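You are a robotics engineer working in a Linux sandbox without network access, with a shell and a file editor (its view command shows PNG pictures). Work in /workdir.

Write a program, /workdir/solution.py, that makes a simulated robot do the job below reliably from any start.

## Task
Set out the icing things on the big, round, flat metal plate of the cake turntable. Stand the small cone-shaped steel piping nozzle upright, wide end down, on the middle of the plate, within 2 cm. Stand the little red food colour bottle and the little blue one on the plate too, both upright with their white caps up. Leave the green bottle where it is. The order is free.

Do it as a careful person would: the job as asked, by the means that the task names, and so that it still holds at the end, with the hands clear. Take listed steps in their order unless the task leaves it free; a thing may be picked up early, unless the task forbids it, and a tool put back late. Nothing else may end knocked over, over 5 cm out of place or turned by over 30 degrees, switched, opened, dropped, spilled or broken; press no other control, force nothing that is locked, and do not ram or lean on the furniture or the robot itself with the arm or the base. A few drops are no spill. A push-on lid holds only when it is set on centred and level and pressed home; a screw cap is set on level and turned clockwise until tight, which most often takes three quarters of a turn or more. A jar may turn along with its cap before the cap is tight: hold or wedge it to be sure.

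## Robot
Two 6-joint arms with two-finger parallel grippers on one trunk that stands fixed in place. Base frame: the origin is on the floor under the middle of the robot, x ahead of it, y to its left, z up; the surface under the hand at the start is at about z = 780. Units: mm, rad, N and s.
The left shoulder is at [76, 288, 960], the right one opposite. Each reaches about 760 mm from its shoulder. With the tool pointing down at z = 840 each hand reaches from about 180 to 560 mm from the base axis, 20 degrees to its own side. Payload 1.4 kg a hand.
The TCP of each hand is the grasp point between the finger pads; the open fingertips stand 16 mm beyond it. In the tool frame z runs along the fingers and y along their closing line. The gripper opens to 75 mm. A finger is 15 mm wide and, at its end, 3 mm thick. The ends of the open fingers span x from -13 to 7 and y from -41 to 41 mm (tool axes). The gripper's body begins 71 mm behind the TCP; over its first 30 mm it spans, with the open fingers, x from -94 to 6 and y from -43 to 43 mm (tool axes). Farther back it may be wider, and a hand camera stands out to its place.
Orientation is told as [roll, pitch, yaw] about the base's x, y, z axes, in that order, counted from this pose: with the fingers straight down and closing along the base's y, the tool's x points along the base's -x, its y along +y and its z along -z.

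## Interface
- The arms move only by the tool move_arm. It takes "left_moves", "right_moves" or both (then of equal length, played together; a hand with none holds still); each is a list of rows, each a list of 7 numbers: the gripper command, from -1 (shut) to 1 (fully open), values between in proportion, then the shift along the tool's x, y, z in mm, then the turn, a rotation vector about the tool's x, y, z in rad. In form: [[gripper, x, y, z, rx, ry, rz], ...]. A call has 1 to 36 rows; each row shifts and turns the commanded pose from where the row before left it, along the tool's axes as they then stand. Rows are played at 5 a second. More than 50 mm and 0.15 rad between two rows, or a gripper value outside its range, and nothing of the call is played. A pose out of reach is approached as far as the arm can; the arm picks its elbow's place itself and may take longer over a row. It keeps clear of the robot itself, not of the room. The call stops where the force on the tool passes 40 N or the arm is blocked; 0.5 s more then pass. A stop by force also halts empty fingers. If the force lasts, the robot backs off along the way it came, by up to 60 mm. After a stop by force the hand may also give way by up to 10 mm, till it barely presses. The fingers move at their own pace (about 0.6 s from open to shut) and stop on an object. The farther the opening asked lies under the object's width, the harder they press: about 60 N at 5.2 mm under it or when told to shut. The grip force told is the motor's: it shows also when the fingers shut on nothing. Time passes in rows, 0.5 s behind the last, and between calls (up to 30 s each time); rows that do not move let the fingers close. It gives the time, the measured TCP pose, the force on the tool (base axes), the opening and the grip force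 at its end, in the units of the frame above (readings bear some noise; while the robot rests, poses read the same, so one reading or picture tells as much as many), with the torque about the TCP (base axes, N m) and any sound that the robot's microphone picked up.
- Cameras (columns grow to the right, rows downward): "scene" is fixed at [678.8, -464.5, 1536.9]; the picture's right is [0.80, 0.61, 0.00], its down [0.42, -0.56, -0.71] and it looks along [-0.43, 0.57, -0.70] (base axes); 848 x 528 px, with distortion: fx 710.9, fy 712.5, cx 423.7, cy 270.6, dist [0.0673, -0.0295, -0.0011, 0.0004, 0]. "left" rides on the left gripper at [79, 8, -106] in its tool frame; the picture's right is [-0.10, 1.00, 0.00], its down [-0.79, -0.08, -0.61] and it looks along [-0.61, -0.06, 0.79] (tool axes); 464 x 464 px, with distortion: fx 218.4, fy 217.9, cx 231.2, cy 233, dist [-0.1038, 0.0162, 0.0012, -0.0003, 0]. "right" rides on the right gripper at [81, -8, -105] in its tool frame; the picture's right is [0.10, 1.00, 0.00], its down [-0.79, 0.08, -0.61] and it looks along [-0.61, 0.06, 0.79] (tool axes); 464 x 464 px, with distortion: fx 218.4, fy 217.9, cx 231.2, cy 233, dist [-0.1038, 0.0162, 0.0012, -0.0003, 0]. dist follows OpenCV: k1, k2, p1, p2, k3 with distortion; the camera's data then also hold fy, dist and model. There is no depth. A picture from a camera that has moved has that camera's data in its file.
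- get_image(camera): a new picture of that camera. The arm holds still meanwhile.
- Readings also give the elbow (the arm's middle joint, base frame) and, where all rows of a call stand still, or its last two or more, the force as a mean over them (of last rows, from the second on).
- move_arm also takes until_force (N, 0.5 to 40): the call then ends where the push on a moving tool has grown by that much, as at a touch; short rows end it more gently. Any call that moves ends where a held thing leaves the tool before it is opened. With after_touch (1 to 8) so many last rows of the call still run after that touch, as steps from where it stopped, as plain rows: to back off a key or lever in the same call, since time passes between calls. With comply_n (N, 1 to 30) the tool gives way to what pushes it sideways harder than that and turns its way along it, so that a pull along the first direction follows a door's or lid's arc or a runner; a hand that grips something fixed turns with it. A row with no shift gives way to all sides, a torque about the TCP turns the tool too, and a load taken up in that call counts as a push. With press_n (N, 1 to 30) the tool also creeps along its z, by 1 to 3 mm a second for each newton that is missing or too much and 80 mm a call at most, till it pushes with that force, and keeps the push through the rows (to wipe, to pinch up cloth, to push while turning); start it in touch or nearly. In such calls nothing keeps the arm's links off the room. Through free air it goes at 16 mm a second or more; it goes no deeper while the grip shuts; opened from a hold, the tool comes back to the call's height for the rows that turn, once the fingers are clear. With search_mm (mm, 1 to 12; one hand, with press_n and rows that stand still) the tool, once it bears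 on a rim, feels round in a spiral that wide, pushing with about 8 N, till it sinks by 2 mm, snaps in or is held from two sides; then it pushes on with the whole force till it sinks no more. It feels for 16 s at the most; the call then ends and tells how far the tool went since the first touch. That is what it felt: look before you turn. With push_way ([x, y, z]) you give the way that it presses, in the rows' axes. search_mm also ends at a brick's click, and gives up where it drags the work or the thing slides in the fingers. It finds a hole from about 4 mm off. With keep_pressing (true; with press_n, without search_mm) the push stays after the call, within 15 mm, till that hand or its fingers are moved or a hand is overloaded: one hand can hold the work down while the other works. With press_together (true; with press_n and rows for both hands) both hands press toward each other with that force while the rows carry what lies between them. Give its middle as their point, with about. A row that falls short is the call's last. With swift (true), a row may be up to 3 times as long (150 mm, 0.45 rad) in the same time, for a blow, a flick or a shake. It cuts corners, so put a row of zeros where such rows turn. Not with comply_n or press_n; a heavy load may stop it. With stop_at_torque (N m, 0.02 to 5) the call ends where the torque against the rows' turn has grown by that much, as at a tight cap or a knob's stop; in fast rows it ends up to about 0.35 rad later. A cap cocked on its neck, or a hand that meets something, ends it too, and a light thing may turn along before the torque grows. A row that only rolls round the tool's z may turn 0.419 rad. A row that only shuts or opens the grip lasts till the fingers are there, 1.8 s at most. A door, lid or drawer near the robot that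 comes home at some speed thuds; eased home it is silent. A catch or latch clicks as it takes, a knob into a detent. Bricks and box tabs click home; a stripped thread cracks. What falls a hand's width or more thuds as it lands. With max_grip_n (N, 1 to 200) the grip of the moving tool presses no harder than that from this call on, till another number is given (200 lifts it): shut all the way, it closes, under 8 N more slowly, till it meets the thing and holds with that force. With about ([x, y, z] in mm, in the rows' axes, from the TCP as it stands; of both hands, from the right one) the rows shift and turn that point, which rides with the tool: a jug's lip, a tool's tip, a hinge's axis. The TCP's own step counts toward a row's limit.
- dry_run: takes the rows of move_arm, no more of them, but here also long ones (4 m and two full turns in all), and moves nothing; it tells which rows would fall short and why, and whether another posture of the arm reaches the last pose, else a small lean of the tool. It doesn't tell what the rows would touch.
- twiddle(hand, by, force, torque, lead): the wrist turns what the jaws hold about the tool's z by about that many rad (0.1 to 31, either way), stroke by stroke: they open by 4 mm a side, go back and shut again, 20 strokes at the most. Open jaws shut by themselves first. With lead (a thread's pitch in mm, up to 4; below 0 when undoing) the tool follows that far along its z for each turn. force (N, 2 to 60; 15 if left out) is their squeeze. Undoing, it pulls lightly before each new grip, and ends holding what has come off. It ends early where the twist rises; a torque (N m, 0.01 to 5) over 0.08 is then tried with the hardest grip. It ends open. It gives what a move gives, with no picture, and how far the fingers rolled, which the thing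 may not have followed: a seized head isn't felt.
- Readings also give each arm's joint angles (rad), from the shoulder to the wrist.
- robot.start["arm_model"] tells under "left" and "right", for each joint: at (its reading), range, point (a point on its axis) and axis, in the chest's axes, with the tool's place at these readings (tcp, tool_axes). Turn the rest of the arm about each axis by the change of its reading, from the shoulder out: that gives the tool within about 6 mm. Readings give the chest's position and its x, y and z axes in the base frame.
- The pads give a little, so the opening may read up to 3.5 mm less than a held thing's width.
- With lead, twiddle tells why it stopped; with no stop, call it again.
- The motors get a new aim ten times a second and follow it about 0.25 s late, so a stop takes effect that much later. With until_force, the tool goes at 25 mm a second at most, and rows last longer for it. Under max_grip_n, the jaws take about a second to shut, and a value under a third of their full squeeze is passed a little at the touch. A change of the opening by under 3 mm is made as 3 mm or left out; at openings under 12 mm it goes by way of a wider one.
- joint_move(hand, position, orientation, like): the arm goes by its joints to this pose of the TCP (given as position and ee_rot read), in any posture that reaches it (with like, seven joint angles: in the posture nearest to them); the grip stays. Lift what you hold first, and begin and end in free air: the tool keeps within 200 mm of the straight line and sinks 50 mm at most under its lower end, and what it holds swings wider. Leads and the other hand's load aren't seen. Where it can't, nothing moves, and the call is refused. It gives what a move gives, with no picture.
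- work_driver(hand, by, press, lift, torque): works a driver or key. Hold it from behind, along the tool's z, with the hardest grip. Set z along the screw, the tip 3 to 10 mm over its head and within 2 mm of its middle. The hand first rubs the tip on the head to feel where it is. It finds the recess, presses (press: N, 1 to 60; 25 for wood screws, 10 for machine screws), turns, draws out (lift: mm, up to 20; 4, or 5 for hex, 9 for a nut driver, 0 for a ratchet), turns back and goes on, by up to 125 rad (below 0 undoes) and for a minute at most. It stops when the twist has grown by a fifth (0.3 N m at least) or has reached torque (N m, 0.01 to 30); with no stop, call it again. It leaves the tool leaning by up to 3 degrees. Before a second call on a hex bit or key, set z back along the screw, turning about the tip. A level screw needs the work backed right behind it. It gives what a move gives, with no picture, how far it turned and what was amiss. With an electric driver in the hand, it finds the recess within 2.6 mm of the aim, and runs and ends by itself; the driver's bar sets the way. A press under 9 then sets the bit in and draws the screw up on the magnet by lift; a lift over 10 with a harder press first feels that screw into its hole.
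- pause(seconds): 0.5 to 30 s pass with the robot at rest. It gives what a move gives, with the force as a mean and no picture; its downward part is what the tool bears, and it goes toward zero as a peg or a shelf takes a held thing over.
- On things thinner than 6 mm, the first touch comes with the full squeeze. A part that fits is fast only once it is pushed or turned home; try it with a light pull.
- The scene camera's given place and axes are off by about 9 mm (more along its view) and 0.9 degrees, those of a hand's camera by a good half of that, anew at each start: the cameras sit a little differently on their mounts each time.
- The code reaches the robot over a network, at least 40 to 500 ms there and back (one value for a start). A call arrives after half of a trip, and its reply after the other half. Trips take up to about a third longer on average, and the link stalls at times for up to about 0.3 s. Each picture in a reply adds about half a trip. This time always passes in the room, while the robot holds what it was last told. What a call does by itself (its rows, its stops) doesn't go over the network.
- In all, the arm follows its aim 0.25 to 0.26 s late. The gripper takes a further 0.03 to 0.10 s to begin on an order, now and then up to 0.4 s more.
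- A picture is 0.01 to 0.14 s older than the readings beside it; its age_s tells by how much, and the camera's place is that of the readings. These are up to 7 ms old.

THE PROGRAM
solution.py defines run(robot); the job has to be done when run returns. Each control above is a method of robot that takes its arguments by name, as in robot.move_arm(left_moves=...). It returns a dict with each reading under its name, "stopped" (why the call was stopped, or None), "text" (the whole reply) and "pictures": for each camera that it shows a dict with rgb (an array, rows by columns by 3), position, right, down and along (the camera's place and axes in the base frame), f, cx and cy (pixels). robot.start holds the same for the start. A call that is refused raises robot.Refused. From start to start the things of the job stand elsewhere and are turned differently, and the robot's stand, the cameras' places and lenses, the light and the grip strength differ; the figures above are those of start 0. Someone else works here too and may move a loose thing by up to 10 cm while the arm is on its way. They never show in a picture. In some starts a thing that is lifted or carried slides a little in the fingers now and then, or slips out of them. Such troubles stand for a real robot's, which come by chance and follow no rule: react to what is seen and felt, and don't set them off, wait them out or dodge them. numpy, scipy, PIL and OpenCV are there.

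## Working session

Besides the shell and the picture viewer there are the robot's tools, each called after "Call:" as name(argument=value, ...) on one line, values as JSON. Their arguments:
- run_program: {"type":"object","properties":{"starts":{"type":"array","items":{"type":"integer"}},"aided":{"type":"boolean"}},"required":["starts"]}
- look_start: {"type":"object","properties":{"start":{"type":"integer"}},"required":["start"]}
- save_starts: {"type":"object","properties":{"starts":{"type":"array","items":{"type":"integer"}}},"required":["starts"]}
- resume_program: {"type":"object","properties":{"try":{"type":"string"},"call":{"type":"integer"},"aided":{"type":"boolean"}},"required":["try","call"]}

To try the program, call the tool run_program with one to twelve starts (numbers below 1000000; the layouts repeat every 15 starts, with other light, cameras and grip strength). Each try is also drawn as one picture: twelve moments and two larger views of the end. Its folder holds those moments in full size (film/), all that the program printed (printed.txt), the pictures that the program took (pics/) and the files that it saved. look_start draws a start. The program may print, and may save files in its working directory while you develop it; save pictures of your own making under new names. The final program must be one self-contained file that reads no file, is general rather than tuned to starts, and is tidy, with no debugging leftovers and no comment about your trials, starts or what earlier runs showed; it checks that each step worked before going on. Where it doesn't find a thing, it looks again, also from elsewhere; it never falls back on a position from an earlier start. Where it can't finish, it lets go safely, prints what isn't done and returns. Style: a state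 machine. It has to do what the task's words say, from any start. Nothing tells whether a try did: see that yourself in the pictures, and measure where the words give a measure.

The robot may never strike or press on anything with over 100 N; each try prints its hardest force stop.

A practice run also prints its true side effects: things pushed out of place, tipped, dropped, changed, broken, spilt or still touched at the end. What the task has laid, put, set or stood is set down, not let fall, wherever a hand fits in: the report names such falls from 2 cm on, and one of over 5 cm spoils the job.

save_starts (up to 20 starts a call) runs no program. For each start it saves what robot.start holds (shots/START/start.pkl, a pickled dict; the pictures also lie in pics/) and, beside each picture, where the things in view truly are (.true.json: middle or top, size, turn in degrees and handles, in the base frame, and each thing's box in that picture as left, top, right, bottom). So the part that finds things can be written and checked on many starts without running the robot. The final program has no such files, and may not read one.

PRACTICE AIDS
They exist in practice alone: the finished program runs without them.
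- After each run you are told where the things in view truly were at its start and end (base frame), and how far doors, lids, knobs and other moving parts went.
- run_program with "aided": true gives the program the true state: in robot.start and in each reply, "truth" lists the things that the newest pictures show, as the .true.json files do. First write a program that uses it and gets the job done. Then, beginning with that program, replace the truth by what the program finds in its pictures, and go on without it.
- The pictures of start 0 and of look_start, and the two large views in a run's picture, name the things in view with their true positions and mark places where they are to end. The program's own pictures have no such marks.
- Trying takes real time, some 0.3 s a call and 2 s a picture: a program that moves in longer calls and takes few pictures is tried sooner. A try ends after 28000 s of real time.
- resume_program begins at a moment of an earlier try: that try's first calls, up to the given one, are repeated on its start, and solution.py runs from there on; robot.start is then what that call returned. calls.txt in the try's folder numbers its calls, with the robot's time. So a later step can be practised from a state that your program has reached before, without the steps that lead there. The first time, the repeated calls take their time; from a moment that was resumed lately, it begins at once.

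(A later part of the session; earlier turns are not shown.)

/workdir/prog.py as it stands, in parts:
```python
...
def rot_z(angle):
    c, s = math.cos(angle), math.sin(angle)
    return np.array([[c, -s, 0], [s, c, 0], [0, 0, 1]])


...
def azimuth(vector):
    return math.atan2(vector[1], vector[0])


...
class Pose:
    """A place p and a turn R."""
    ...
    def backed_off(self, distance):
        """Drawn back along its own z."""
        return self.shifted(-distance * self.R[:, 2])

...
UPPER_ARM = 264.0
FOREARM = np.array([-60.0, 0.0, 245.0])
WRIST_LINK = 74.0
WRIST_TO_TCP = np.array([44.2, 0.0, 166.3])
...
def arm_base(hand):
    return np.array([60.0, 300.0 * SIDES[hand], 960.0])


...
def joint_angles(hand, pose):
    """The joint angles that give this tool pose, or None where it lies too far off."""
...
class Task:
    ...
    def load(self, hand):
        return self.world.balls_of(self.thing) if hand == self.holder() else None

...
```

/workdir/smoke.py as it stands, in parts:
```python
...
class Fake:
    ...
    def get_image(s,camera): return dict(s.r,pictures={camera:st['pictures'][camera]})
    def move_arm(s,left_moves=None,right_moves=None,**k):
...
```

```bash
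cd /workdir && cat src/p1.py
```

```text
"""Stand the piping nozzle and the red and blue bottles on the cake turntable.

The program is a state machine (class Task) on top of four helpers:
  World    fits the known shapes to the pictures. One Kalman filter holds where the
           things are, and how far the joints and cameras are off their readings.
  Room     tells how close a hand would come to anything.
  Planner  picks hand, grip and route, so that one grip serves to take and to set down.
  Arms     turns poses into rows of move_arm.
Units are mm and rad, in the base frame unless said otherwise.
"""
import itertools
import math
from contextlib import suppress
from dataclasses import dataclass, replace
from enum import Enum, auto

import cv2
import numpy as np
from scipy.spatial.distance import cdist
from scipy.spatial.transform import Rotation

# ---------------------------------------------------------------- geometry

UP = np.array([0.0, 0.0, 1.0])


def rot_x(angle):
    c, s = math.cos(angle), math.sin(angle)
    return np.array([[1, 0, 0], [0, c, -s], [0, s, c]])


def rot_y(angle):
    c, s = math.cos(angle), math.sin(angle)
    return np.array([[c, 0, s], [0, 1, 0], [-s, 0, c]])


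def rot_z(angle):
    c, s = math.cos(angle), math.sin(angle)
    return np.array([[c, -s, 0], [s, c, 0], [0, 0, 1]])


def heading(angle):
    """The level unit vector at this angle from the base's x."""
    return np.array([math.cos(angle), math.sin(angle), 0.0])


def azimuth(vector):
    return math.atan2(vector[1], vector[0])


def length(vectors):
    return np.sqrt(np.sum(np.square(vectors), axis=-1))


def dot(a, b):
    return np.sum(a * b, axis=-1)


def ring(count):
    """Level unit vectors, evenly spread round the circle."""
    angles = np.linspace(0, 2 * np.pi, count, endpoint=False)
    return np.stack([np.cos(angles), np.sin(angles), np.zeros(count)], axis=1)


def grid(*axes):
    return np.stack(np.meshgrid(*axes, indexing="ij"), axis=-1).reshape(-1, len(axes))


class Pose:
    """A place p and a turn R."""

    def __init__(self, p, R=np.eye(3)):
        self.p, self.R = np.asarray(p, float), R

    def __call__(self, points):
        return np.asarray(points) @ self.R.T + self.p

    def __matmul__(self, other):
        return Pose(self(other.p), self.R @ other.R)

    def inverse(self):
        return Pose(-self.p @ self.R, self.R.T)

    def shifted(self, shift):
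        return Pose(self.p + shift, self.R)

    def backed_off(self, distance):
        """Drawn back along its own z."""
        return self.shifted(-distance * self.R[:, 2])

    def turn_to(self, other):
        return Rotation.from_matrix(self.R.T @ other.R).as_rotvec()

    def distance(self, other):
        """The shift, or what the turn amounts to at a finger's length, whichever is more."""
        return max(length(other.p - self.p), 50 * length(self.turn_to(other)))

    def steps_to(self, other, shift, turn):
        """Poses on the straight way to the other, at most this far apart."""
        way, axis = other.p - self.p, self.turn_to(other)
        count = max(1, math.ceil(length(way) / shift), math.ceil(length(axis) / turn))
        return [Pose(self.p + t * way, self.R @ Rotation.from_rotvec(t * axis).as_matrix())
                for t in np.arange(1, count + 1) / count]


# ---------------------------------------------------------------- the robot's build

SIDES = {"left": 1, "right": -1}
OTHER_HAND = {"left": "right", "right": "left"}
FINGERS_DOWN = np.diag([-1.0, 1.0, -1.0])
UPPER_ARM = 264.0
FOREARM = np.array([-60.0, 0.0, 245.0])
WRIST_LINK = 74.0
WRIST_TO_TCP = np.array([44.2, 0.0, 166.3])
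LONGEST_REACH = 513.0
JOINT_LOW = np.array([-2.583, -1.536, 0.42, -1.536, 0.035, -2.059])
JOINT_HIGH = np.array([3.019, 2.059, 3.054, 1.536, 3.107, 2.059])
FULL_GAP = 75.0

CAMERA_PLACE = np.array([80.0, 0.0, -106.0])    # in tool axes
PAD = np.array([-2.0, 0.0, 8.0])                # where a gripped thing's axis is to pass
TIP_CORNERS = np.array([(6.0, 0.0, 16.0), (-8.0, 0.0, 16.0)])

# Sections of a finger: tool z, the tool x of its slanted edge, and its thickness.
FINGER_SECTIONS = np.array([(-66, -92, 25), (-56, -92, 23), (-47, -75, 21), (-35, -50, 16),
                            (-22, -37, 11), (-7, -27, 7), (10, -13, 4), (16, -8, 3)], float)
# The edges of a finger that its camera sees: tool x, distance outward from the pad, tool z.
FINGER_OUTLINE = np.array([
    (6.4, 21.7, -47), (6.4, 11, -21.6), (5.7, 7.4, -10.7), (5.8, 2.8, 14.9), (5.8, 0.2, 16.2),
    (-5.2, 0.2, 16.2), (-13, 0.1, 8), (-27.5, 0.7, -8.7), (-45.1, 1.7, -30.1)])


def arm_base(hand):
    return np.array([60.0, 300.0 * SIDES[hand], 960.0])


def tool_axes(yaw, pitch):
    """Fingers leaning by pitch from straight down towards yaw, closing on a level line."""
    return rot_z(yaw) @ rot_y(-pitch) @ FINGERS_DOWN


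def on_finger(points, side, gap):
    """Points of a finger, in tool axes."""
    return (points + (0, gap / 2, 0)) * (1, side, 1)


def finger_skin():
    points = []
    for z in np.linspace(-66, 16, 13):
        edge, thickness = (np.interp(z, *FINGER_SECTIONS[:, (0, k)].T) for k in (1, 2))
        points.append(grid(np.linspace(edge, 6, 2 + int(-edge / 14)), (0, thickness), (z,)))
    return np.concatenate(points)


def body_balls():
    """Centres and radii that cover the gripper's body and its camera, in tool axes."""
    box = grid(np.linspace(-88, 0, 6), np.linspace(-37, 37, 5), (-64, -80, -95))
    others = np.array([(-44, 0, -110, 32), (-44, 0, -135, 32), (10, 0, -124, 12),
                       (35, 0, -124, 12), (60, 0, -124, 14), (88, 8, -117, 18), (88, -8, -117, 18)])
    return np.r_[box, others[:, :3]], np.r_[np.full(len(box), 8.0), others[:, 3]]


FINGER_SKIN = finger_skin()
BODY_CENTRES, BODY_RADII = body_balls()


def arm_links(hand, q):
    """The elbow, the forearm's end, the wrist and the tool at these joint angles."""
    side = SIDES[hand]
    R = rot_z(-side * q[0])
    shoulder = arm_base(hand) + 20 * R[:, 0]
    R = R @ rot_y(q[1])
    elbow = shoulder + UPPER_ARM * R[:, 2]
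    R = R @ rot_y(q[2])
    forearm_end = elbow + R @ FOREARM
    R = R @ rot_y(q[3])
    wrist = Pose(forearm_end + WRIST_LINK * R[:, 2], R)
    R = R @ rot_x(side * (math.pi / 2 - q[4])) @ rot_z(-side * q[5])
    return elbow, forearm_end, wrist, Pose(wrist.p + R @ WRIST_TO_TCP, R)


def tool_pose(hand, q):
    return arm_links(hand, q)[3]


def arm_balls(hand, q, gap):
    """Centres and radii of balls that cover the forearm, the wrist and the hand."""
    elbow, forearm_end, wrist, tool = arm_links(hand, q)
    forearm = np.linspace(elbow, forearm_end, 7)
    fingers = np.concatenate([on_finger(FINGER_SKIN, side, gap) for side in (1, -1)])
    return (np.r_[forearm, wrist([(0, 0, 0), (-50, 0, 0)]), tool(BODY_CENTRES), tool(fingers)],
            np.r_[np.full(9, 42.0), BODY_RADII, np.zeros(len(fingers))])


def joint_angles(hand, pose):
    """The joint angles that give this tool pose, or None where it lies too far off."""
    side = SIDES[hand]
    wrist = pose.p - pose.R @ WRIST_TO_TCP - arm_base(hand)
    swing = azimuth(wrist)
    M = rot_z(-swing) @ pose.R
    lean = math.atan2(M[0, 2], M[2, 2]) % (2 * math.pi)
    out = math.hypot(wrist[0], wrist[1]) - 20 - WRIST_LINK * math.sin(lean)
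    up = wrist[2] - WRIST_LINK * math.cos(lean)
    reach, forearm = math.hypot(out, up), math.hypot(*FOREARM)
    if not 100 < reach < LONGEST_REACH:
        return None
    bend = math.acos((reach ** 2 - UPPER_ARM ** 2 - forearm ** 2) / (2 * UPPER_ARM * forearm))
    shoulder = math.atan2(out, up) - math.atan2(forearm * math.sin(bend),
                                                UPPER_ARM + forearm * math.cos(bend))
    elbow = bend + math.atan2(-FOREARM[0], FOREARM[2])
    return np.array([-side * swing, shoulder, elbow, lean - shoulder - elbow,
                     math.pi / 2 + side * math.asin(np.clip(M[1, 2], -1, 1)),
                     -side * math.atan2(M[1, 0], M[1, 1])])


def read_pose(reading, hand):
    turn = Rotation.from_euler("xyz", reading[hand + "_ee_rot"]).as_matrix()
    return Pose(reading[hand + "_position"], turn @ FINGERS_DOWN)


def read_joints(reading, hand):
    """The six joints that move; the third of the seven readings is a dummy."""
    return np.delete(np.array(reading[hand + "_joint angles"], float), 2)


# ---------------------------------------------------------------- the things' shapes

TABLE_Z = 780.0
PLATE_UNDERSIDE_Z = 862.0
PLATE_Z = 874.0
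PLATE_RADIUS = 130.0
FOOT_RADIUS = 85.0
# Radius, underside and top of the plate, and of the discs that cover its foot and stem.
TURNTABLE_DISCS = ((PLATE_RADIUS, PLATE_UNDERSIDE_Z, PLATE_Z), (FOOT_RADIUS, TABLE_Z, TABLE_Z + 14),
                   (60, TABLE_Z, TABLE_Z + 30), (35, TABLE_Z, PLATE_UNDERSIDE_Z))


@dataclass(frozen=True)
class Shape:
    """A round thing. Profiles and balls are (radius, height over its base)."""
    profiles: tuple     # of its convex parts, from the base up
    balls: tuple        # that fill it, for clearance and for what it hides
    widths: tuple       # (height, what the gripper reads there), where it tapers
    droop: float        # slope of its axis when it lies on its side
    grips: tuple        # (height of the grip, how little it is liked, openings to come in with)
    lying_grips: tuple  # heights at which it is taken when it lies
    lying_force: float  # of that grip; a lying cone shoots out of a hard one

    @property
    def height(self):
        return self.profiles[-1][-1][1]

    def width_at(self, height):
        return np.interp(height, *zip(*self.widths))

    def height_at(self, width):
        heights, widths = zip(*self.widths[::-1])
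        return np.interp(width, widths, heights)

    def balls_at(self, pose):
        radii, heights = np.array(self.balls, float).T
        return pose(heights[:, None] * UP), radii

    def lying_pose(self, spot, angle):
        """With the rim of its base on this spot, and its top pointing at this azimuth."""
        return Pose(spot + self.width_at(0) / 2 * UP,
                    rot_z(angle) @ rot_y(math.pi / 2 + self.droop))


BOTTLE = Shape(
    profiles=(((12, 0), (12.5, 2), (12.5, 42), (7.4, 50)), ((7.4, 50), (7, 60), (3.1, 74))),
    balls=((13, 12), (13, 22), (13, 31), (13, 39), (8, 53), (7, 62), (5, 70)),
    widths=((42, 25), (50, 14.8), (60, 14), (74, 6)),
    droop=0.0,
    grips=((28, 0, (56, 40)), (38, 0.9, (56, 40)), (61, 4, (44, 30))),
    lying_grips=(24, 34),
    lying_force=20)
NOZZLE = Shape(
    profiles=(((12.2, 0), (12.2, 4.5), (3.7, 42.5)),),
    balls=((12, 10), (9.5, 19), (7, 29), (5, 38)),
    widths=((0, 22), (42.5, 7)),
    droop=0.175,
    grips=((16, 0, (50, 38)), (21, 1.2, (50, 38)), (27, 3, (46, 36))),
    lying_grips=(11, 15),
    lying_force=7)
NOZZLE_HOLE = 2.8       # radius of the opening in its tip


class Thing:
    """One of the small things. Its three numbers in the filter mean, by its posture:
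    standing: x and y of its base;  lying: those and the azimuth of its axis;
    held: tool x and z of its base and its turn about the tool's y."""

    def __init__(self, name, shape, colour, slot):
        self.name, self.shape, self.colour, self.slot = name, shape, colour, slot
        self.posture = None     # None while it isn't known where it is
        self.floor = TABLE_Z    # height of what it rests on
        self.hand = None        # that holds it
        self.sightings = 0      # pictures that have shown it there since it was last missed
        self.last_place = None  # kept when it is lost
        self.may_lie = False    # whether it is also looked for on its side
        self.dropped = False    # since it was last set down
```

```bash
cd /workdir && cat src/p3.py; cat runs/025_start104/pics/040_right.json; cat runs/025_start104/pics/025_right.json
```

```text
# ---------------------------------------------------------------- clearance

BEAM_LOW, BEAM_HIGH = np.array([-200.0, -430.0, 700.0]), np.array([170.0, 430.0, 862.0])
WANTED_SLACK = np.array([0.1, 0.1, 0.25, 0.1, 0.1, 0.1])
OVER_THINGS_Z = TABLE_Z + BOTTLE.height
# The grips themselves keep the fingertips off the floor, so these count as standing higher.
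TIP_ALLOWANCE = 12.0 * np.r_[np.zeros(9 + len(BODY_RADII)), np.tile(FINGER_SKIN[:, 2] > -10, 2)]


def parked(hand):
    """The joint angles at which an arm waits, out of the other's way and facing the work."""
    side = SIDES[hand]
    return joint_angles(hand, Pose((280, 400 * side, 1010), tool_axes(-0.6 * side, 0.35)))


def robot_balls(hand):
    """Groups of balls that cover this arm's own base, and the other arm as it is parked."""
    other = OTHER_HAND[hand]
    centres, radii = arm_balls(other, parked(other), FULL_GAP)
    bases = [arm_base(side) - depth * UP for side in SIDES for depth in (0, 30, 60, 90)]
    return [(bases, np.full(8, 66.0)),
            (np.r_[np.linspace(arm_base(other), centres[0], 5), centres[:9]], np.full(14, 52.0)),
            (tool_pose(other, parked(other))([(-20, 0, -70)]), [130.0])]


def box_distance(*beyond):
    """Signed distance to a box, from how far points lie beyond its faces along each axis."""
    beyond = np.stack(beyond, axis=-1)
    return length(np.maximum(beyond, 0)) + np.minimum(beyond.max(axis=-1), 0)


def between(hand, a, b, shift, turn):
    """Joint angles on the straight way from a to b, with the tool's steps about this small."""
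    poses = [tool_pose(hand, q) for q in np.linspace(a, b, 5)]
    count = 4 * max(max(length(p.p - n.p) / shift, length(p.turn_to(n)) / turn)
                    for p, n in zip(poses, poses[1:]))
    return list(np.linspace(a, b, max(1, math.ceil(count)) + 1)[1:])


class Room:
    """What an arm has to keep clear of: table, turntable, robot and resting things."""

    def __init__(self, world, hand, without=None, extra=()):
        self.hand, self.plate, self.errors = hand, world.plate, world.joint_errors(hand)
        self.shunned = world.shunned
        things = [world.balls_of(thing) for thing in world.resting() if thing is not without]
        balls = [*robot_balls(hand), *things, *extra]
        self.centres, self.radii = (np.concatenate(part) for part in zip(*balls))
        self.groups = np.cumsum([0] + [len(radii) for _, radii in balls[:-1]])

    def clearances(self, centres, radii, table=TABLE_Z, allowance=0):
        """How far these balls keep from the table, the plate, its foot, and each other obstacle."""
        out, z = length(centres[:, :2] - self.plate[:2]), centres[:, 2] + allowance
        discs = [box_distance(out - radius, np.maximum(low - z, z - high))
                 for radius, low, high in TURNTABLE_DISCS]
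        beam = box_distance(*np.maximum(BEAM_LOW - centres, centres - BEAM_HIGH).T)
        fixed = np.array([z - table, discs[0], np.min(discs[1:], axis=0), beam]) - radii
        apart = np.min(cdist(self.centres, centres) - radii, axis=1) - self.radii
        return np.r_[fixed.min(axis=1), np.minimum.reduceat(apart, self.groups)]

    def arm_clearances(self, q, gap, load=None, table=TABLE_Z):
        """The same for the arm, with a load of balls in tool axes."""
        centres, radii = arm_balls(self.hand, q, gap)
        if load:
            centres = np.r_[centres, tool_pose(self.hand, q)(load[0])]
            radii = np.r_[radii, load[1]]
        return self.clearances(centres, radii, table)

    def is_open(self, q, gap, load=None, margin=12):
        """Whether the arm is clear of all, and higher than anything that stands on the table."""
        return self.arm_clearances(q, gap, load, table=OVER_THINGS_Z).min() > margin

    def slack(self, q):
        """How far each joint is from the end of its range; the elbow's ends at full stretch."""
        return np.minimum(q - self.errors - JOINT_LOW, JOINT_HIGH - q + self.errors)

    def reach(self, pose, slack):
        """The joint angles for a tool pose, or None where they would leave less slack."""
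        q = joint_angles(self.hand, pose)
        return None if q is None or self.slack(q).min() < slack else q

    def cost(self, pose, gap, least=4):
        """How awkward and how tight it is to have the tool at this pose."""
        q = self.reach(pose, 0.05 if least else 0.01)
        if q is None:
            return math.inf
        clearances = self.clearances(*arm_balls(self.hand, q, gap), allowance=TIP_ALLOWANCE)
        if clearances.min() < least:
            return math.inf
        tightness = np.exp(-clearances / 7)
        return (3 * tightness[0] + 10 * tightness[1:].sum()
                + 3 * np.exp(-self.slack(q) / WANTED_SLACK).sum()
                + 0.15 * q[5] ** 2 + 0.5 * (q[4] - math.pi / 2) ** 2
                + 6 * sum(pose.distance(shunned) < 20 for shunned in self.shunned))

    def way_in_cost(self, pose, opening):
        """Of coming up to a pose with open fingers, or of leaving it."""
        worst = 0
        for way in (0, STAND_OFF / 2, STAND_OFF):
            if worst < math.inf:
                worst = max(worst, self.cost(pose.backed_off(way), opening))
        return worst

    def moved(self, q, shift):
        """Joint angles with the tool shifted; it leans outward where the arm is at its end."""
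        pose, swing = tool_pose(self.hand, q), rot_z(-SIDES[self.hand] * q[0])
        for lean in np.arange(0, 0.8, 0.04):
            moved = self.reach(Pose(pose.p + shift, swing @ rot_y(-lean) @ swing.T @ pose.R), 0.02)
            if moved is not None:
                return moved
        return None

    def ladder(self, q, gap, load):
        """Joint angles that lead up step by step, and round the plate's rim if it is in the way."""
        rungs, clearances = [q], self.arm_clearances(q, gap, load)
        while len(rungs) < 18:
            out = heading(azimuth(tool_pose(self.hand, rungs[-1]).p - self.plate))
            shifts = 15 * UP, 8 * UP + 10 * out, 10 * out
            for margin, shift in itertools.product((14, 9, 5), shifts):
                rung = self.moved(rungs[-1], shift)
                if rung is not None:
                    there = self.arm_clearances(rung, gap, load)
                    if np.all(there > np.minimum(margin, clearances - 0.5)):
                        break
            else:
                break
            rungs.append(rung)
            clearances = there
        return rungs

    def levelled(self, way):
        """The same way with the tool turned so that its load doesn't swing over, or None."""
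        poses, levelled = [tool_pose(self.hand, q) for q in way], way[:1]
        ups = np.linspace(UP @ poses[0].R, UP @ poses[-1].R, len(way))
        for pose, up in zip(poses[1:], ups[1:]):
            turn = Rotation.align_vectors([UP], [pose.R @ up])[0].as_matrix()
            q = self.reach(Pose(pose.p, turn @ pose.R), 0.01)
            if q is None or length(q - levelled[-1]) > 0.4:
                return None
            levelled.append(q)
        return levelled

    def route(self, start, goal, gap, load=None):
        """Two lists of joint angles to go through: up and across above all things, then down."""
        def is_clear(q):
            return self.is_open(q, gap, load, margin)

        up, down = self.ladder(start, gap, load), self.ladder(goal, gap, load)
        step = 18 if load else 26
        for margin, detour in itertools.product((24, 12), ([], [parked(self.hand)])):
            ends = [[k for k, q in enumerate(rungs) if is_clear(q)][::2] for rungs in (up, down)]
            for i, j in sorted(itertools.product(*ends), key=sum):
                vias = [up[i], *detour, down[j]]
                plain = vias[:1] + [q for a, b in zip(vias, vias[1:])
                                    for q in between(self.hand, a, b, step, 0.09)]
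                for across in (load and self.levelled(plain), plain):
                    if across and all(map(is_clear, across)):
                        return (up[:i] + across)[1:], down[:j][::-1]
        return None


# ---------------------------------------------------------------- planning

PITCHES = np.arange(-0.8, 1.21, 0.1)
LYING_PITCHES = (-0.6, -0.52, -0.44, -0.34, 0.55, 0.65, 0.73, 0.8)
YAWS = np.arange(60) * 2 * np.pi / 60
STAND_OFF = 45.0                        # from where the hand comes in along its fingers
OVER_PLACE = 20.0                       # from where a thing is lowered
OVER_FLOOR = 3.0                        # of the fingertips at a lying thing, before they touch down
BOTTLE_RING = 68.0                      # from the middle of the plate
PULL_SHIFTS = np.r_[[(0, 0, 0)], 45 * ring(8), 90 * ring(12), 140 * ring(16), 190 * ring(16)]
SIGHT = np.array([-0.42, 0.0, 0.91])    # past the fingers, from the camera, in tool axes


@dataclass
class Grip:
    hand: str
    held: Pose          # of the thing's base, in tool axes
    width: float
    opening: float
    spin: float = 0.0   # of the hand round the thing's axis, when it takes it

    def tool_at(self, pose):
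        """The tool's pose for taking a thing that has this pose."""
        return pose @ Pose((0, 0, 0), rot_z(self.spin)) @ self.held.inverse()


@dataclass
class Place:
    offset: np.ndarray  # from the middle of the plate's top
    yaw: float


@dataclass
class Pull:
    """Of a lying thing along its floor: first the shift, then the turn about its middle."""
    shift: np.ndarray
    turn: float

    def poses(self, start, middle):
        """The tool's poses on the way."""
        shifted = start.shifted(self.shift)
        pivot = Pose(middle + self.shift)
        turns = np.linspace(0, self.turn, 2 + int(abs(self.turn) / 0.15))[1:]
        return start.steps_to(shifted, 15, 1) + [
            pivot @ Pose((0, 0, 0), rot_z(turn)) @ pivot.inverse() @ shifted for turn in turns]


def lying_hold(shape, height, yaw, pitch):
    """A lying thing's pose in the axes of a tool that has come down on it at this height."""
    axes = tool_axes(yaw, pitch)
    corners = TIP_CORNERS @ axes.T
    place = (height, 0, OVER_FLOOR) - np.r_[corners.mean(axis=0)[:2], corners[:, 2].min()]
    return Pose(place, axes).inverse() @ shape.lying_pose(np.zeros(3), 0)


class Planner:
    def __init__(self, world):
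        self.world = world
        self.table_from = math.inf      # the least x at which the table is known to be

    def taking_pose(self, thing, grip):
        return grip.tool_at(self.world.pose_of(thing))

    def setting_pose(self, place, held):
        return Pose(self.world.plate + place.offset, rot_z(place.yaw)) @ held.inverse()

    def first_lift(self, thing):
        """How far a thing may be lifted straight up."""
        centres, radii = self.world.balls_of(thing)
        near_rim = length(centres[:, :2] - self.world.plate[:2]) < PLATE_RADIUS + radii + 6
        if thing.floor == PLATE_Z or not near_rim.any():
            return 14
        return min(14, (PLATE_UNDERSIDE_Z - np.max((centres[:, 2] + radii)[near_rim])) * 0.6)

    def note_table(self):
        """The table reaches past the plate's rim, and as near as any thing has stood on it."""
        standing = [self.world.pose_of(thing).p[0] for thing in self.world.resting()
                    if thing.posture == "standing" and thing.sightings > 1]
        self.table_from = min(self.table_from, self.world.plate[0] - PLATE_RADIUS - 20, *standing)

    def best_move(self, thing):
        """The grip and the place with which a thing is best moved."""
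        best = math.inf, None, None
        takings = [self._best_taking(thing, *hold) for hold in self._holds(thing)]
        for taking, grip in sorted(takings, key=lambda option: option[0]):
            if taking + 2 >= best[0]:
                break
            setting, place = self.best_place(thing, grip, best[0] - taking)
            if place and self._has_routes(thing, grip, place):
                best = taking + setting, grip, place
        return best[1:]

    def best_place(self, thing, grip, bound=math.inf):
        """The cost and the place where a thing in this grip is best stood down."""
        best, emptied = (bound, None), Room(self.world, grip.hand, without=thing)
        for dislike, offset in self._spots(thing):
            stood = thing.shape.balls_at(Pose(self.world.plate + offset))
            apart = emptied.clearances(*stood)[3:].min()
            if apart < 25 or dislike + 20 / apart >= best[0]:
                continue
            dislike += 20 / apart
            room = Room(self.world, grip.hand, without=thing, extra=[stood])
            for yaw in YAWS[::2]:
                pose = self.setting_pose(Place(offset, yaw), grip.held)
                if dislike + room.cost(pose, grip.opening) < best[0]:
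                    cost = dislike + max(room.way_in_cost(pose, grip.opening),
                                         emptied.cost(pose.shifted(OVER_PLACE * UP), grip.width))
                    if cost < best[0]:
                        best = cost, Place(offset, yaw)
        return best

    def _spots(self, thing):
        """Where a thing may be stood, from the middle of the plate's top, and how little each
        is liked: its goals, then stopovers on the plate or the table, to be taken anew."""
        world, origin = self.world, self.world.expected_place(thing)
        goals = [np.zeros(3)] if thing is world.nozzle else BOTTLE_RING * ring(12)
        on_table = [offset for offset in 210 * ring(12) + (TABLE_Z - PLATE_Z) * UP
                    if self.table_from - world.plate[0] < offset[0] < 50]
        waiting = [world.pose_of(other).p for other in world.resting()
                   if other is not thing and other.floor == TABLE_Z]
        kinds = [(0, goals), (10, 96 * ring(12)), (13, on_table)]
        stopped_over = thing.posture == "standing" and thing.floor == PLATE_Z
        for dislike, offsets in kinds[:1] if stopped_over else kinds:
            for offset in offsets:
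                spot = world.plate + offset
                in_the_way = sum(12 * math.exp(-length((spot - p)[:2]) / 45) for p in waiting)
                if not dislike or thing.posture != "standing" or length(spot - origin) > 40:
                    yield dislike + in_the_way + length(spot - origin) / 250, offset

    @staticmethod
    def _holds(thing):
        """The ways in which a thing may sit in a hand: how little each is liked, the grip,
        and the openings and spins that it may be taken with."""
        shape = thing.shape
        if thing.posture == "standing":
            for hand, (height, dislike, openings), pitch in itertools.product(
                    SIDES, shape.grips, PITCHES):
                axes = tool_axes(0, pitch)
                held = Pose(height * UP - axes @ PAD, axes).inverse()
                grip = Grip(hand, held, shape.width_at(height - PAD[2]), openings[0])
                yield dislike + (pitch - 0.35) ** 2, grip, openings, YAWS
            return
        openings = shape.grips[0][2]
        for hand, height, pitch in itertools.product(SIDES, shape.lying_grips, LYING_PITCHES):
            spin = math.pi * (pitch > 0)    # so that the fingers point at the base
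            held = lying_hold(shape, height, spin, pitch) @ Pose((0, 0, 0), rot_z(spin))
            grip = Grip(hand, held, shape.width_at(height - 5), openings[0], spin)
            yield 0, grip, openings, [spin]

    def _best_taking(self, thing, dislike, hold, openings, spins):
        """The cost and the grip with which a thing is best taken into this hold."""
        best, room = (math.inf, None), Room(self.world, hold.hand)
        emptied = Room(self.world, hold.hand, without=thing)
        for opening in openings:
            for spin in spins:
                grip = replace(hold, opening=opening, spin=spin)
                pose = self.taking_pose(thing, grip)
                if room.cost(pose, opening) < best[0]:
                    cost = (max(room.way_in_cost(pose, opening), emptied.cost(pose, grip.width))
                            + 4 * self._unseen(thing, pose))
                    if cost < best[0]:
                        best = cost, grip
            if best[0] < 4:
                break
        return best[0] + dislike, best[1]

    def _unseen(self, thing, pose):
        """The share of a thing that is hidden from a hand that comes up to this pose."""
        camera = pose.backed_off(STAND_OFF / 2)(CAMERA_PLACE)
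        return self.world.hidden(thing, self.world.balls_of(thing)[0], camera).mean()

    def _can_come_up(self, thing, grip):
        before = joint_angles(grip.hand, self.taking_pose(thing, grip).backed_off(STAND_OFF))
        return Room(self.world, grip.hand).route(parked(grip.hand), before, grip.opening)

    def _has_routes(self, thing, grip, place):
        lifted, over = (joint_angles(grip.hand, pose) for pose in (
            self.taking_pose(thing, grip).shifted(self.first_lift(thing) * UP),
            self.setting_pose(place, grip.held).shifted(OVER_PLACE * UP)))
        return (lifted is not None and self._can_come_up(thing, grip)
                and Room(self.world, grip.hand, without=thing).route(
                    lifted, over, grip.width, thing.shape.balls_at(grip.held)))

    def best_pull(self, thing):
        """The grip and the pull that bring a lying thing to where it can be stood up."""
        middle, (centres, radii) = self.world.middle_of(thing), self.world.balls_of(thing)
        options = [(taking + pulling, grip, pull) for (taking, grip), (pulling, pull)
                   in itertools.product(self._straddles(thing)[:24], self._pulls(thing))]
        for _, grip, pull in sorted(options, key=lambda option: option[0]):
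            room, start = Room(self.world, grip.hand, without=thing), self.taking_pose(thing, grip)
            load = start.inverse()(centres)
            least = np.minimum(room.clearances(centres, radii)[2:] - 1, 10)
            poses = pull.poses(start, middle)
            if (room.way_in_cost(poses[-1], grip.opening) < 20
                    and all(room.cost(pose, 30) < math.inf
                            and np.all(room.clearances(pose(load), radii)[2:] > least)
                            for pose in poses)
                    and self._can_come_up(thing, grip)):
                return grip, pull
        return None, None

    def _straddles(self, thing):
        """Grips that get a lying thing between the fingers, also askew, the best first."""
        options = []
        for hand in SIDES:
            room, emptied = Room(self.world, hand), Room(self.world, hand, without=thing)
            for share, yaw, pitch, opening in grid((0.2, 0.35, 0.5, 0.65, 0.85), YAWS[::2],
                                                   (-0.6, -0.45, -0.2, 0.1, 0.4, 0.6, 0.8),
                                                   (40, 56, 75)):
                held = lying_hold(thing.shape, share * thing.shape.height, yaw, pitch)
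                grip = Grip(hand, held, 0, opening)
                pose = self.taking_pose(thing, grip)
                cost = room.way_in_cost(pose, opening)
                if cost < math.inf and emptied.cost(pose, 15) < math.inf:
                    cost += 5 * abs(math.sin(yaw)) + 3 * abs(share - 0.4)
                    options.append((cost + 2 * self._unseen(thing, pose), grip))
        return sorted(options, key=lambda option: option[0])

    def _pulls(self, thing):
        """Pulls into the open, with the cost of standing the thing up after each, best first."""
        rooms = {hand: Room(self.world, hand, without=thing) for hand in SIDES}
        settings = [(self.best_place(thing, grip)[0], grip) for _, grip, _, _ in self._holds(thing)]
        middle, options = self.world.middle_of(thing), []
        for shift in PULL_SHIFTS:
            off_centre = length((middle + shift - self.world.plate)[:2])
            if (off_centre > 70 if thing.floor == PLATE_Z else off_centre < 175
                    or middle[0] + shift[0] < min(middle[0], self.table_from)):
                continue
            for turn in np.arange(-6, 7) * np.pi / 6:
                pull = Pull(shift, turn)
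                pose = pull.poses(self.world.pose_of(thing), middle)[-1]
                cost = min((setting + rooms[grip.hand].way_in_cost(grip.tool_at(pose), grip.opening)
                            for setting, grip in settings if setting < 30), default=math.inf)
                if length(shift) > 50 or cost < 30 and (turn or shift.any()):
                    options.append((min(cost, 30) + length(shift) / 60 + abs(turn), pull))
        return sorted(options, key=lambda option: option[0])

    def viewpoints(self, target, thing):
        """Hands and joint angles for a clear look at a thing at this point, the best first."""
        options = []
        for hand in SIDES:
            room = Room(self.world, hand)
            for yaw, pitch, distance in grid(YAWS[::4], (-0.2, 0.1, 0.4, 0.7), (230, 290, 370)):
                axes = tool_axes(yaw, pitch)
                pose = Pose(target - axes @ (CAMERA_PLACE + distance * SIGHT), axes)
                cost, offset = room.cost(pose, FULL_GAP, least=30), pose.p - self.world.plate
                if cost == math.inf or length(offset[:2]) > (380 if offset[0] < 30 else 130):
                    continue    # what stands behind the turntable isn't known
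                q, around = joint_angles(hand, pose), target + 15 * ring(6)
                if room.is_open(q, FULL_GAP, margin=30):
                    hidden = self.world.hidden(thing, around, pose(CAMERA_PLACE)).mean()
                    if hidden < 0.6:
                        cost += 10 * hidden + distance / 200 + (pitch - 0.3) ** 2
                        options.append((cost, hand, q))
        return sorted(options, key=lambda option: option[0])
{"position": [479.8, 109.0, 1027.0], "right": [-0.0602, -0.9982, 0.0073], "down": [-0.9343, 0.0589, 0.3515], "along": [-0.3512, 0.0144, -0.9361], "f": 218.4, "cx": 231.2, "cy": 233.0, "fy": 217.9, "dist": [-0.1038, 0.0162, 0.0012, -0.0003, 0], "model": "radial", "age_s": 0.036}{"position": [476.8, 108.5, 1047.7], "right": [-0.0661, -0.9976, 0.0189], "down": [-0.9403, 0.0686, 0.3334], "along": [-0.334, 0.0042, -0.9426], "f": 218.4, "cx": 231.2, "cy": 233.0, "fy": 217.9, "dist": [-0.1038, 0.0162, 0.0012, -0.0003, 0], "model": "radial", "age_s": 0.03}
```

```bash
cd /workdir && cat > /tmp/t104.py <<'E'
import sys, json; sys.path.insert(0,'/workdir')
from prog import *
d=json.load(open('runs/025_start104/pics/040_right.json'))
C=np.array([d['right'],d['down'],d['along']]).T
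Ct=np.array([[0.10,1.0,0],[-0.79,0.08,-0.61],[-0.61,0.06,0.79]]).T
R=Rotation.from_matrix(C@np.linalg.inv(Ct)).as_matrix()
p=np.array(d['position'])-R@np.array([81,-8,-105])
t=Pose(p,R); print(p, R[:,2])
import prog
prog.LONGEST_REACH=516.2
for b in (0,10,20,30,45):
    pose=t.backed_off(b)
    wrist = pose.p - pose.R @ WRIST_TO_TCP - arm_base('right')
    M = rot_z(-azimuth(wrist)) @ pose.R
    lean = math.atan2(M[0, 2], M[2, 2]) % (2 * math.pi)
    out = math.hypot(wrist[0], wrist[1]) - 20 - WRIST_LINK * math.sin(lean)
    up = wrist[2] - WRIST_LINK * math.cos(lean)
    print(b, math.hypot(out,up), joint_angles('right',pose))
print(UPPER_ARM+math.hypot(*FOREARM))
E
python3 /tmp/t104.py
```

```text
[432.89197519 110.95810474 902.71885487] [ 0.29289927 -0.02532121 -0.95580796]
0 503.68410483864506 [ 0.98091267  1.02759843  0.68229206  1.28433085  1.83121607 -2.02100268]
10 505.60587674615397 [ 0.98599727  1.02609571  0.64692512  1.32254286  1.83195931 -2.01579666]
20 507.717414623819 [ 0.99111018  1.02835458  0.6041843   1.36437891  1.83269987 -2.01055958]
30 510.01635643257856 [ 0.99625136  1.0358287   0.55112149  1.41133351  1.8334376  -2.00529145]
45 513.810581132326 [ 1.00401607  1.06556644  0.434327    1.50046128  1.83453859 -1.99733108]
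516.2399651125888
```

View /workdir/runs/025_start106/film.png

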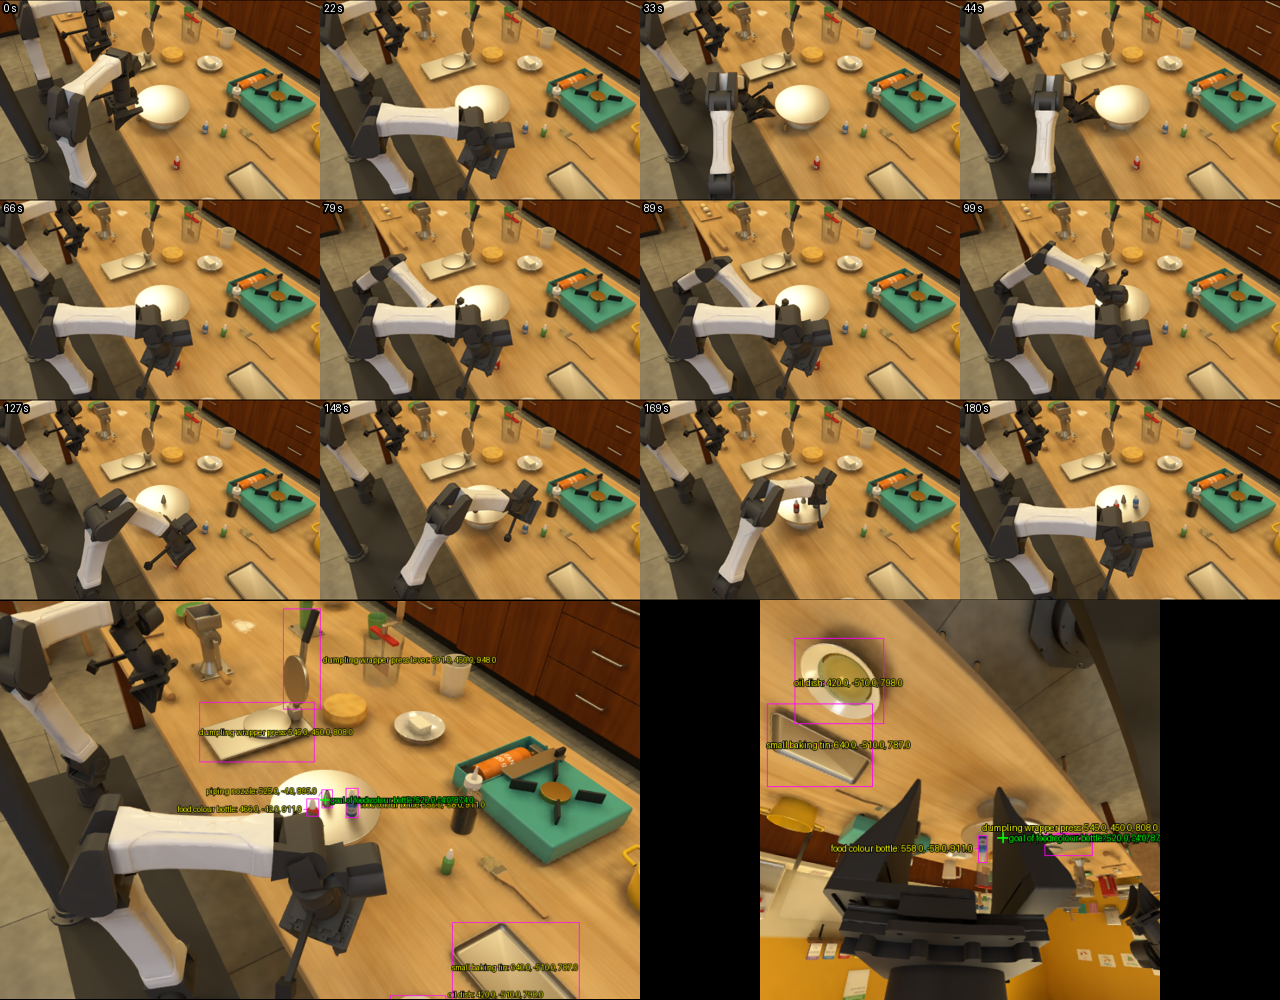

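```bash
cd /workdir && head -42 runs/025_start106/calls.txt | tr '\n' ';'; echo; ls runs/025_start106/pics/*.png | xargs -n1 basename | tr '\n' ' '; cat sheet.py
```

```text
1 4.8 s move_arm;2 10.3 s move_arm;3 10.4 s get_image;4 21.9 s move_arm;5 28.1 s move_arm;6 28.2 s get_image;7 30.2 s move_arm;8 30.2 s get_image;9 33.2 s move_arm;10 33.2 s get_image;11 33.4 s get_image;12 33.9 s get_image;13 35.8 s move_arm;14 37.0 s move_arm;15 37.7 s move_arm;16 38.5 s move_arm;17 39.3 s move_arm;18 39.3 s get_image;19 43.4 s move_arm;20 44.1 s move_arm;21 45.3 s move_arm;22 47.1 s move_arm;23 47.1 s get_image;24 47.9 s get_image;25 55.7 s move_arm;26 55.7 s get_image;27 58.8 s move_arm;28 58.8 s get_image;29 66.5 s move_arm;30 73.1 s move_arm;31 73.2 s get_image;32 75.4 s move_arm;33 75.5 s get_image;34 78.7 s move_arm;35 78.7 s get_image;36 79.2 s get_image;37 79.7 s get_image;38 81.6 s move_arm;39 82.4 s move_arm;40 83.6 s move_arm;41 84.3 s move_arm;42 84.4 s get_image;
000_left.png 000_right.png 000_scene.png 004_left.png 009_right.png 011_right.png 014_right.png 015_scene.png 016_left.png 023_right.png 029_right.png 030_scene.png 033_right.png 035_right.png 040_left.png 042_left.png 045_left.png 046_scene.png 047_right.png 053_left.png 056_scene.png 060_left.png 069_left.png 073_right.png 075_right.png 080_right.png 083_scene.png 086_right.png 094_right.png 097_right.png 099_right.png 103_right.png 107_right.png 110_scene.png 113_right.png 121_right.png 123_right.png import sys,cv2,numpy as np
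def sheet(files,out,cols,scale=1.0):
    ims=[cv2.imread(f) for f in files]
    ims=[cv2.resize(i,None,fx=scale,fy=scale,interpolation=cv2.INTER_AREA if scale<1 else cv2.INTER_CUBIC) for i in ims]
    h=max(i.shape[0] for i in ims);w=max(i.shape[1] for i in ims)
    rows=(len(ims)+cols-1)//cols
    S=np.zeros((rows*h,cols*w,3),np.uint8)
    for k,i in enumerate(ims):
        S[k//cols*h:k//cols*h+i.shape[0],k%cols*w:k%cols*w+i.shape[1]]=i
    cv2.imwrite(out,S)
if __name__=='__main__':
    sheet(sys.argv[4:],sys.argv[1],int(sys.argv[2]),float(sys.argv[3]))
```

```bash
cd /workdir && P=runs/025_start106/pics; python3 sheet.py v/s106.png 4 0.85 $P/004_left.png $P/009_right.png $P/011_right.png $P/014_right.png $P/023_right.png $P/029_right.png $P/033_right.png $P/035_right.png $P/040_left.png $P/042_left.png $P/045_left.png $P/053_left.png
```

```text
(no output)
```

View /workdir/v/s106.png

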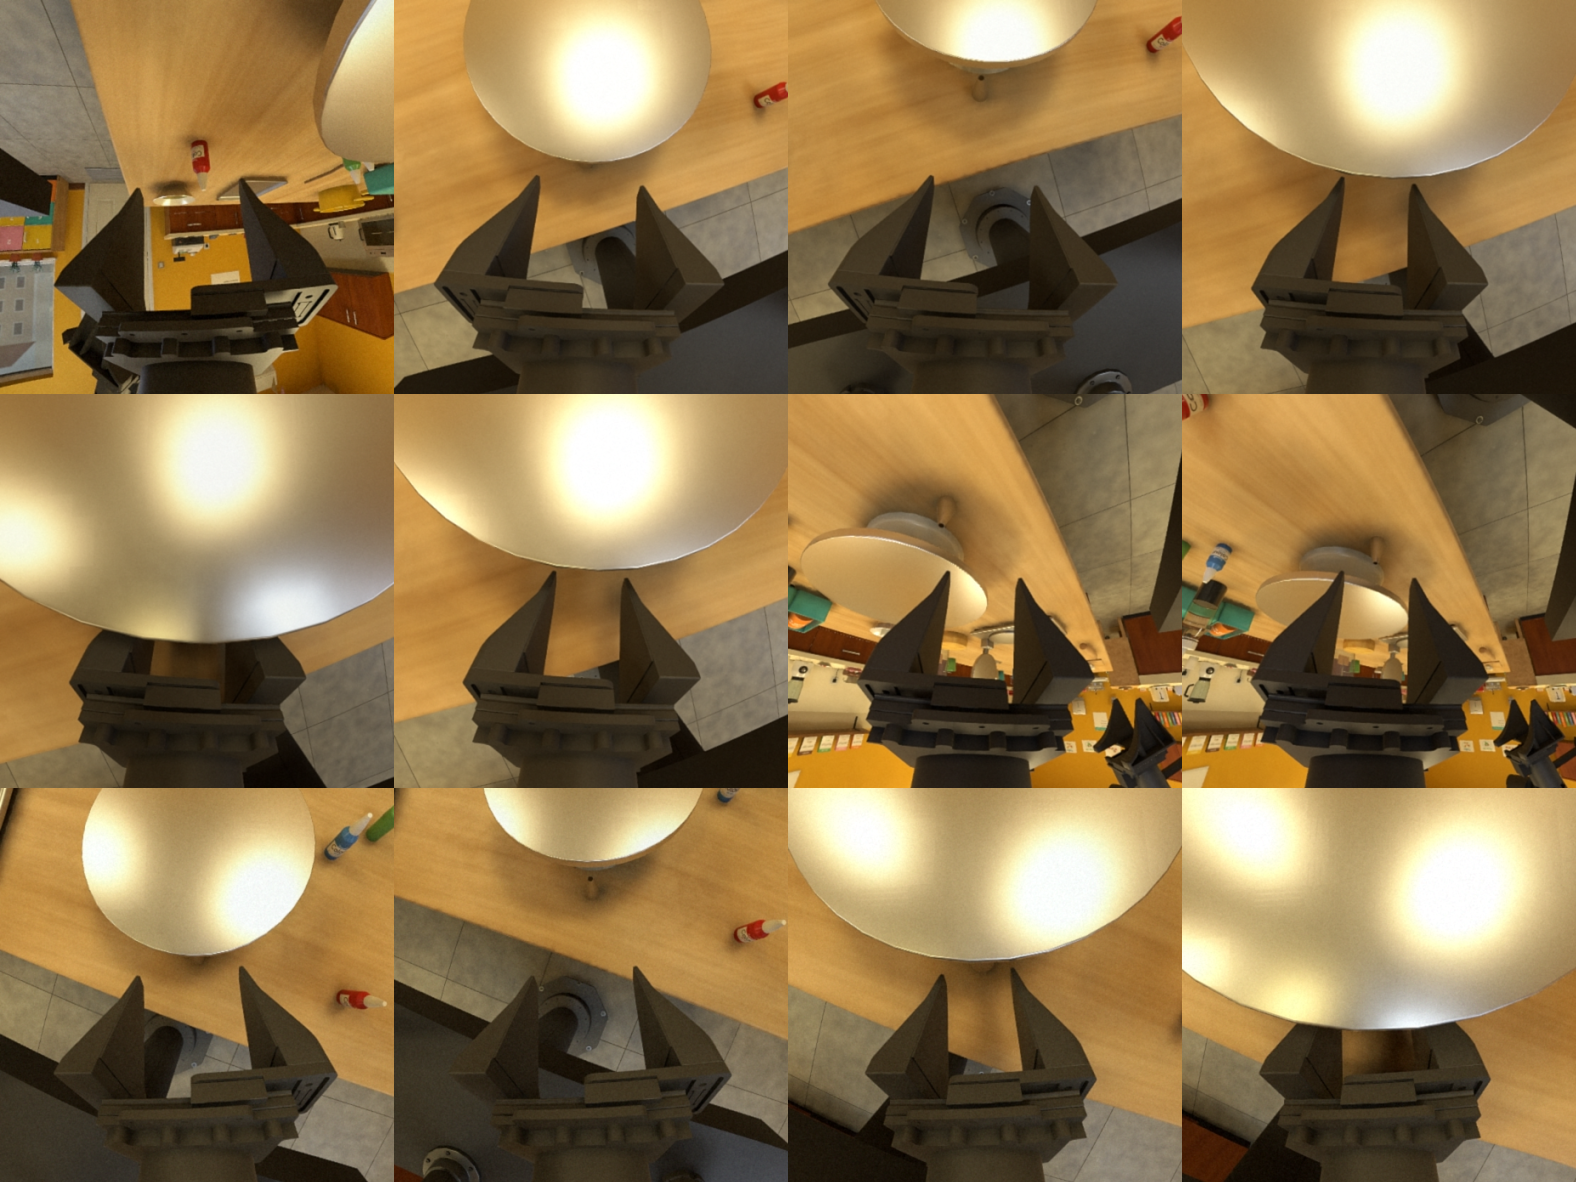

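```bash
cd /workdir && cat > solution.py <<'E'
def run(robot):
    s = robot.start
    print({k: s[k] for k in s if k.startswith("right") and k != "right_torque"})
    for cam in ("scene", "left"):
        r = robot.get_image(camera=cam)
        print([t for t in r.get("truth", []) if "nozzle" in str(t)])
    r = robot.move_arm(right_moves=[[-1, 0, 0, 0, 0, 0, 0]] * 2, max_grip_n=20)
    print({k: r[k] for k in r if k.startswith("right") and k != "right_torque"})
E
cat src/devlog.py
```

```text
# ======== DEV WRAPPER (not part of the final program)
_run = run
def run(robot):
    import pickle, time, traceback
    np.set_printoptions(suppress=True, linewidth=200, precision=1)
    START = robot.start
    if globals().get('RESUME'):
        START = dict(robot.pause(seconds=0.5)); START['pictures'] = {c: robot.get_image(camera=c)['pictures'][c] for c in ('scene', 'left', 'right')}
    LOG = [('start', None, START)]
    RT = {}
    F = open('dev.txt', 'w')
    import builtins
    def say(*a): F.write(' '.join(map(str, a)) + '\n'); F.flush()
    def _print(*a): say('  PRINT', *a); builtins.print(*a)
    globals()['print'] = _print
    def tz(r):
        th = t.thing
        if not th or th.posture != 'held': return ''
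        T = [x for x in r.get('truth') or [] if x['name'] == ('piping nozzle' if not th.colour else 'food colour bottle')]
        if not T: return ''
        b = min(T, key=lambda x: length(np.array(r[th.hand + '_position']) - x['centre']))
        return f"T{np.array(b['centre'])} {b.get('tilt')}"
    class R:
        Refused = robot.Refused; start = START
        def __getattr__(self, n):
            def call(**k):
                t1 = time.time(); r = getattr(robot, n)(**k); RT[n + k.get('camera', '')] = RT.get(n + k.get('camera', ''), 0) + time.time() - t1; LOG.append((n, k, r)); i = len(LOG) - 1
                if n == 'move_arm':
                    h = 'left' if 'left_moves' in k else 'right'; rows = k[h + '_moves']
                    say(f"  #{i} t{r['clock']:.0f} {h[0]} rows{len(rows)} g{rows[0][0]:.2f} {({a: b for a, b in k.items() if 'moves' not in a}) or ''} pos{np.array(r[h+'_position'])} F{np.array(r[h+'_force'])} gap{r[h+'_finger_gap']} gf{r[h+'_gripper_force']}", ('STOP ' + str(r['stopped'])) if r['stopped'] else '', [b for a, b in r.items() if 'out of reach' in a] or '', [str(a) + str(b) for a, b in r.items() if 'sound' in a or 'hear' in a] or '', tz(r))
                return r
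            return call
    t = Task(R()); w = t.world
    if globals().get('RESUME'):
        for th in t.wanted: th.may_lie = True
        for h in SIDES:
            if START[h + '_finger_gap'] < 70: t.arms.set_fingers(h, 75)
        LOG[1:] = []
    def truth_of(th):
        T = LOG[-1][2].get('truth') or []
        T = [x for x in T if x['name'] == ('piping nozzle' if not th.colour else 'food colour bottle')]
        if not T or not th.posture: return ''
        P = w.pose_of(th)
        if th.posture == 'held': P = t.arms.tool(th.hand) @ P
        c = P(th.shape.height / 2 * UP); b = min(T, key=lambda x: length(c - x['centre']))
        return f" err{c - b['centre']} tilt{b.get('tilt')}" if length(c - b['centre']) < 60 else ' err?'
    up = w.update; acc = w._accept; sc = []
    def accept(fit): sc.append(round(float(fit.score), 2)); acc(fit)
    w._accept = accept
    def update(view):
        sc.clear(); t0 = time.time(); seen = up(view)
        T = [x for x in (LOG[-1][2].get('truth') or []) if x['name'] == 'cake turntable plate']
        say(f"  #{len(LOG)-1} LOOK {view.name} {time.time()-t0:.1f}s {sc} plate{w.plate[:2]}" + (f" err{w.plate[:2]-T[0]['centre'][:2]}" if T else ''), *[f"| {th.name[:3]}{'+' if th in seen else '-'}{th.sightings} {th.posture and th.posture[:2]} " + (f"{w.x[th.slot]*(1,1,57.3)}" if th.posture else '') + (truth_of(th) if th in seen else '') for th in w.things if th in seen or not th.posture or th is t.thing])
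        LOG.append(('world', (w.x.copy(), w.P.copy(), [(th.posture, th.floor, th.hand, th.sightings) for th in w.things], {h: a.copy() for h, a in t.arms.aims.items()}), None)); WS.append((len(LOG) - 2, LOG.pop()))
        return seen
    WS = []
    w.update = update
    play = t.arms._play; AIMS = []
    def _play(hand, aims, **o):
        a0 = t.arms.aims[hand].copy(); q0 = read_joints(t.arms.reading, hand); s = play(hand, aims, **o)
        AIMS.append((len(LOG) - 1, hand, a0, q0, np.array(aims), read_joints(t.arms.reading, hand), s)); return s
    t.arms._play = _play
    run_ = t.arms._run
    def _run_(hand, path, **o):
        s = run_(hand, path, **o); say(f"       miss {t.arms.tool(hand).p - tool_pose(hand, path[-1]).p} lag {np.round((t.arms.aims[hand]-read_joints(t.arms.reading, hand))*1000)}"); return s
    t.arms._run = _run_
    seq = []; NOTES = []
    if globals().get('DROPS'):
        rng = np.random.default_rng(int(abs(robot.start['pictures']['scene']['position'][0]) * 100) + DROPS); done = set(); follow = t.arms.follow
        def _follow(hand, vias):
            th = t.thing
            if seq[-1] == 'car' and th not in done and len(vias) > 6:
                done.add(th)
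                if rng.random() < DROP_SHARE[th.name[0]]:
                    k = int(rng.integers(3, len(vias))); follow(hand, vias[:k]); gap = t.arms.gap(hand)
                    t.arms.openings[hand] = gap + 9; t.arms._run(hand, np.array([t.arms.joints(hand), vias[k]])); t.arms.set_fingers(hand, 0)
                    NOTES.append('DEVDROP ' + th.name[:3]); say('  DEV DROP'); return
            follow(hand, vias)
        t.arms.follow = _follow
    for s in State:
        n = s.name.lower()
        if hasattr(t, n):
            def f(fn=getattr(t, n), n=n):
                say(n.upper(), t.thing.name if t.thing else ''); seq.append(n[:3]); r = fn()
                if n == 'choose' and r is State.APPROACH:
                    g = t.grip; R_ = g.held.R; P_ = t.taking_pose()
                    say(f"  plan {t.thing.name} {t.thing.posture} {g.hand} h{g.held.inverse()(PAD)[2]:.0f} op{g.opening} pitch {math.atan2(-P_.R[2,0],-P_.R[2,2]):.2f} spin {np.degrees(g.spin):.0f} -> {t.way}")
                    if t.thing.posture == 'lying' or length(t.way.offset) > 80: NOTES.append(t.thing.name[:3] + (' pull' if isinstance(t.way, Pull) else ' ' + t.thing.posture))
                return r
            setattr(t, n, f)
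    t0 = time.time()
    try: t.run()
    except Exception: say(traceback.format_exc()); builtins.print(traceback.format_exc()[-300:])
    builtins.print('states', len(seq), 'pics', len(WS), 'real', round(time.time() - t0), NOTES)
    pickle.dump(dict(log=LOG, worlds=WS, aims=AIMS), open('log.pkl', 'wb'))
```

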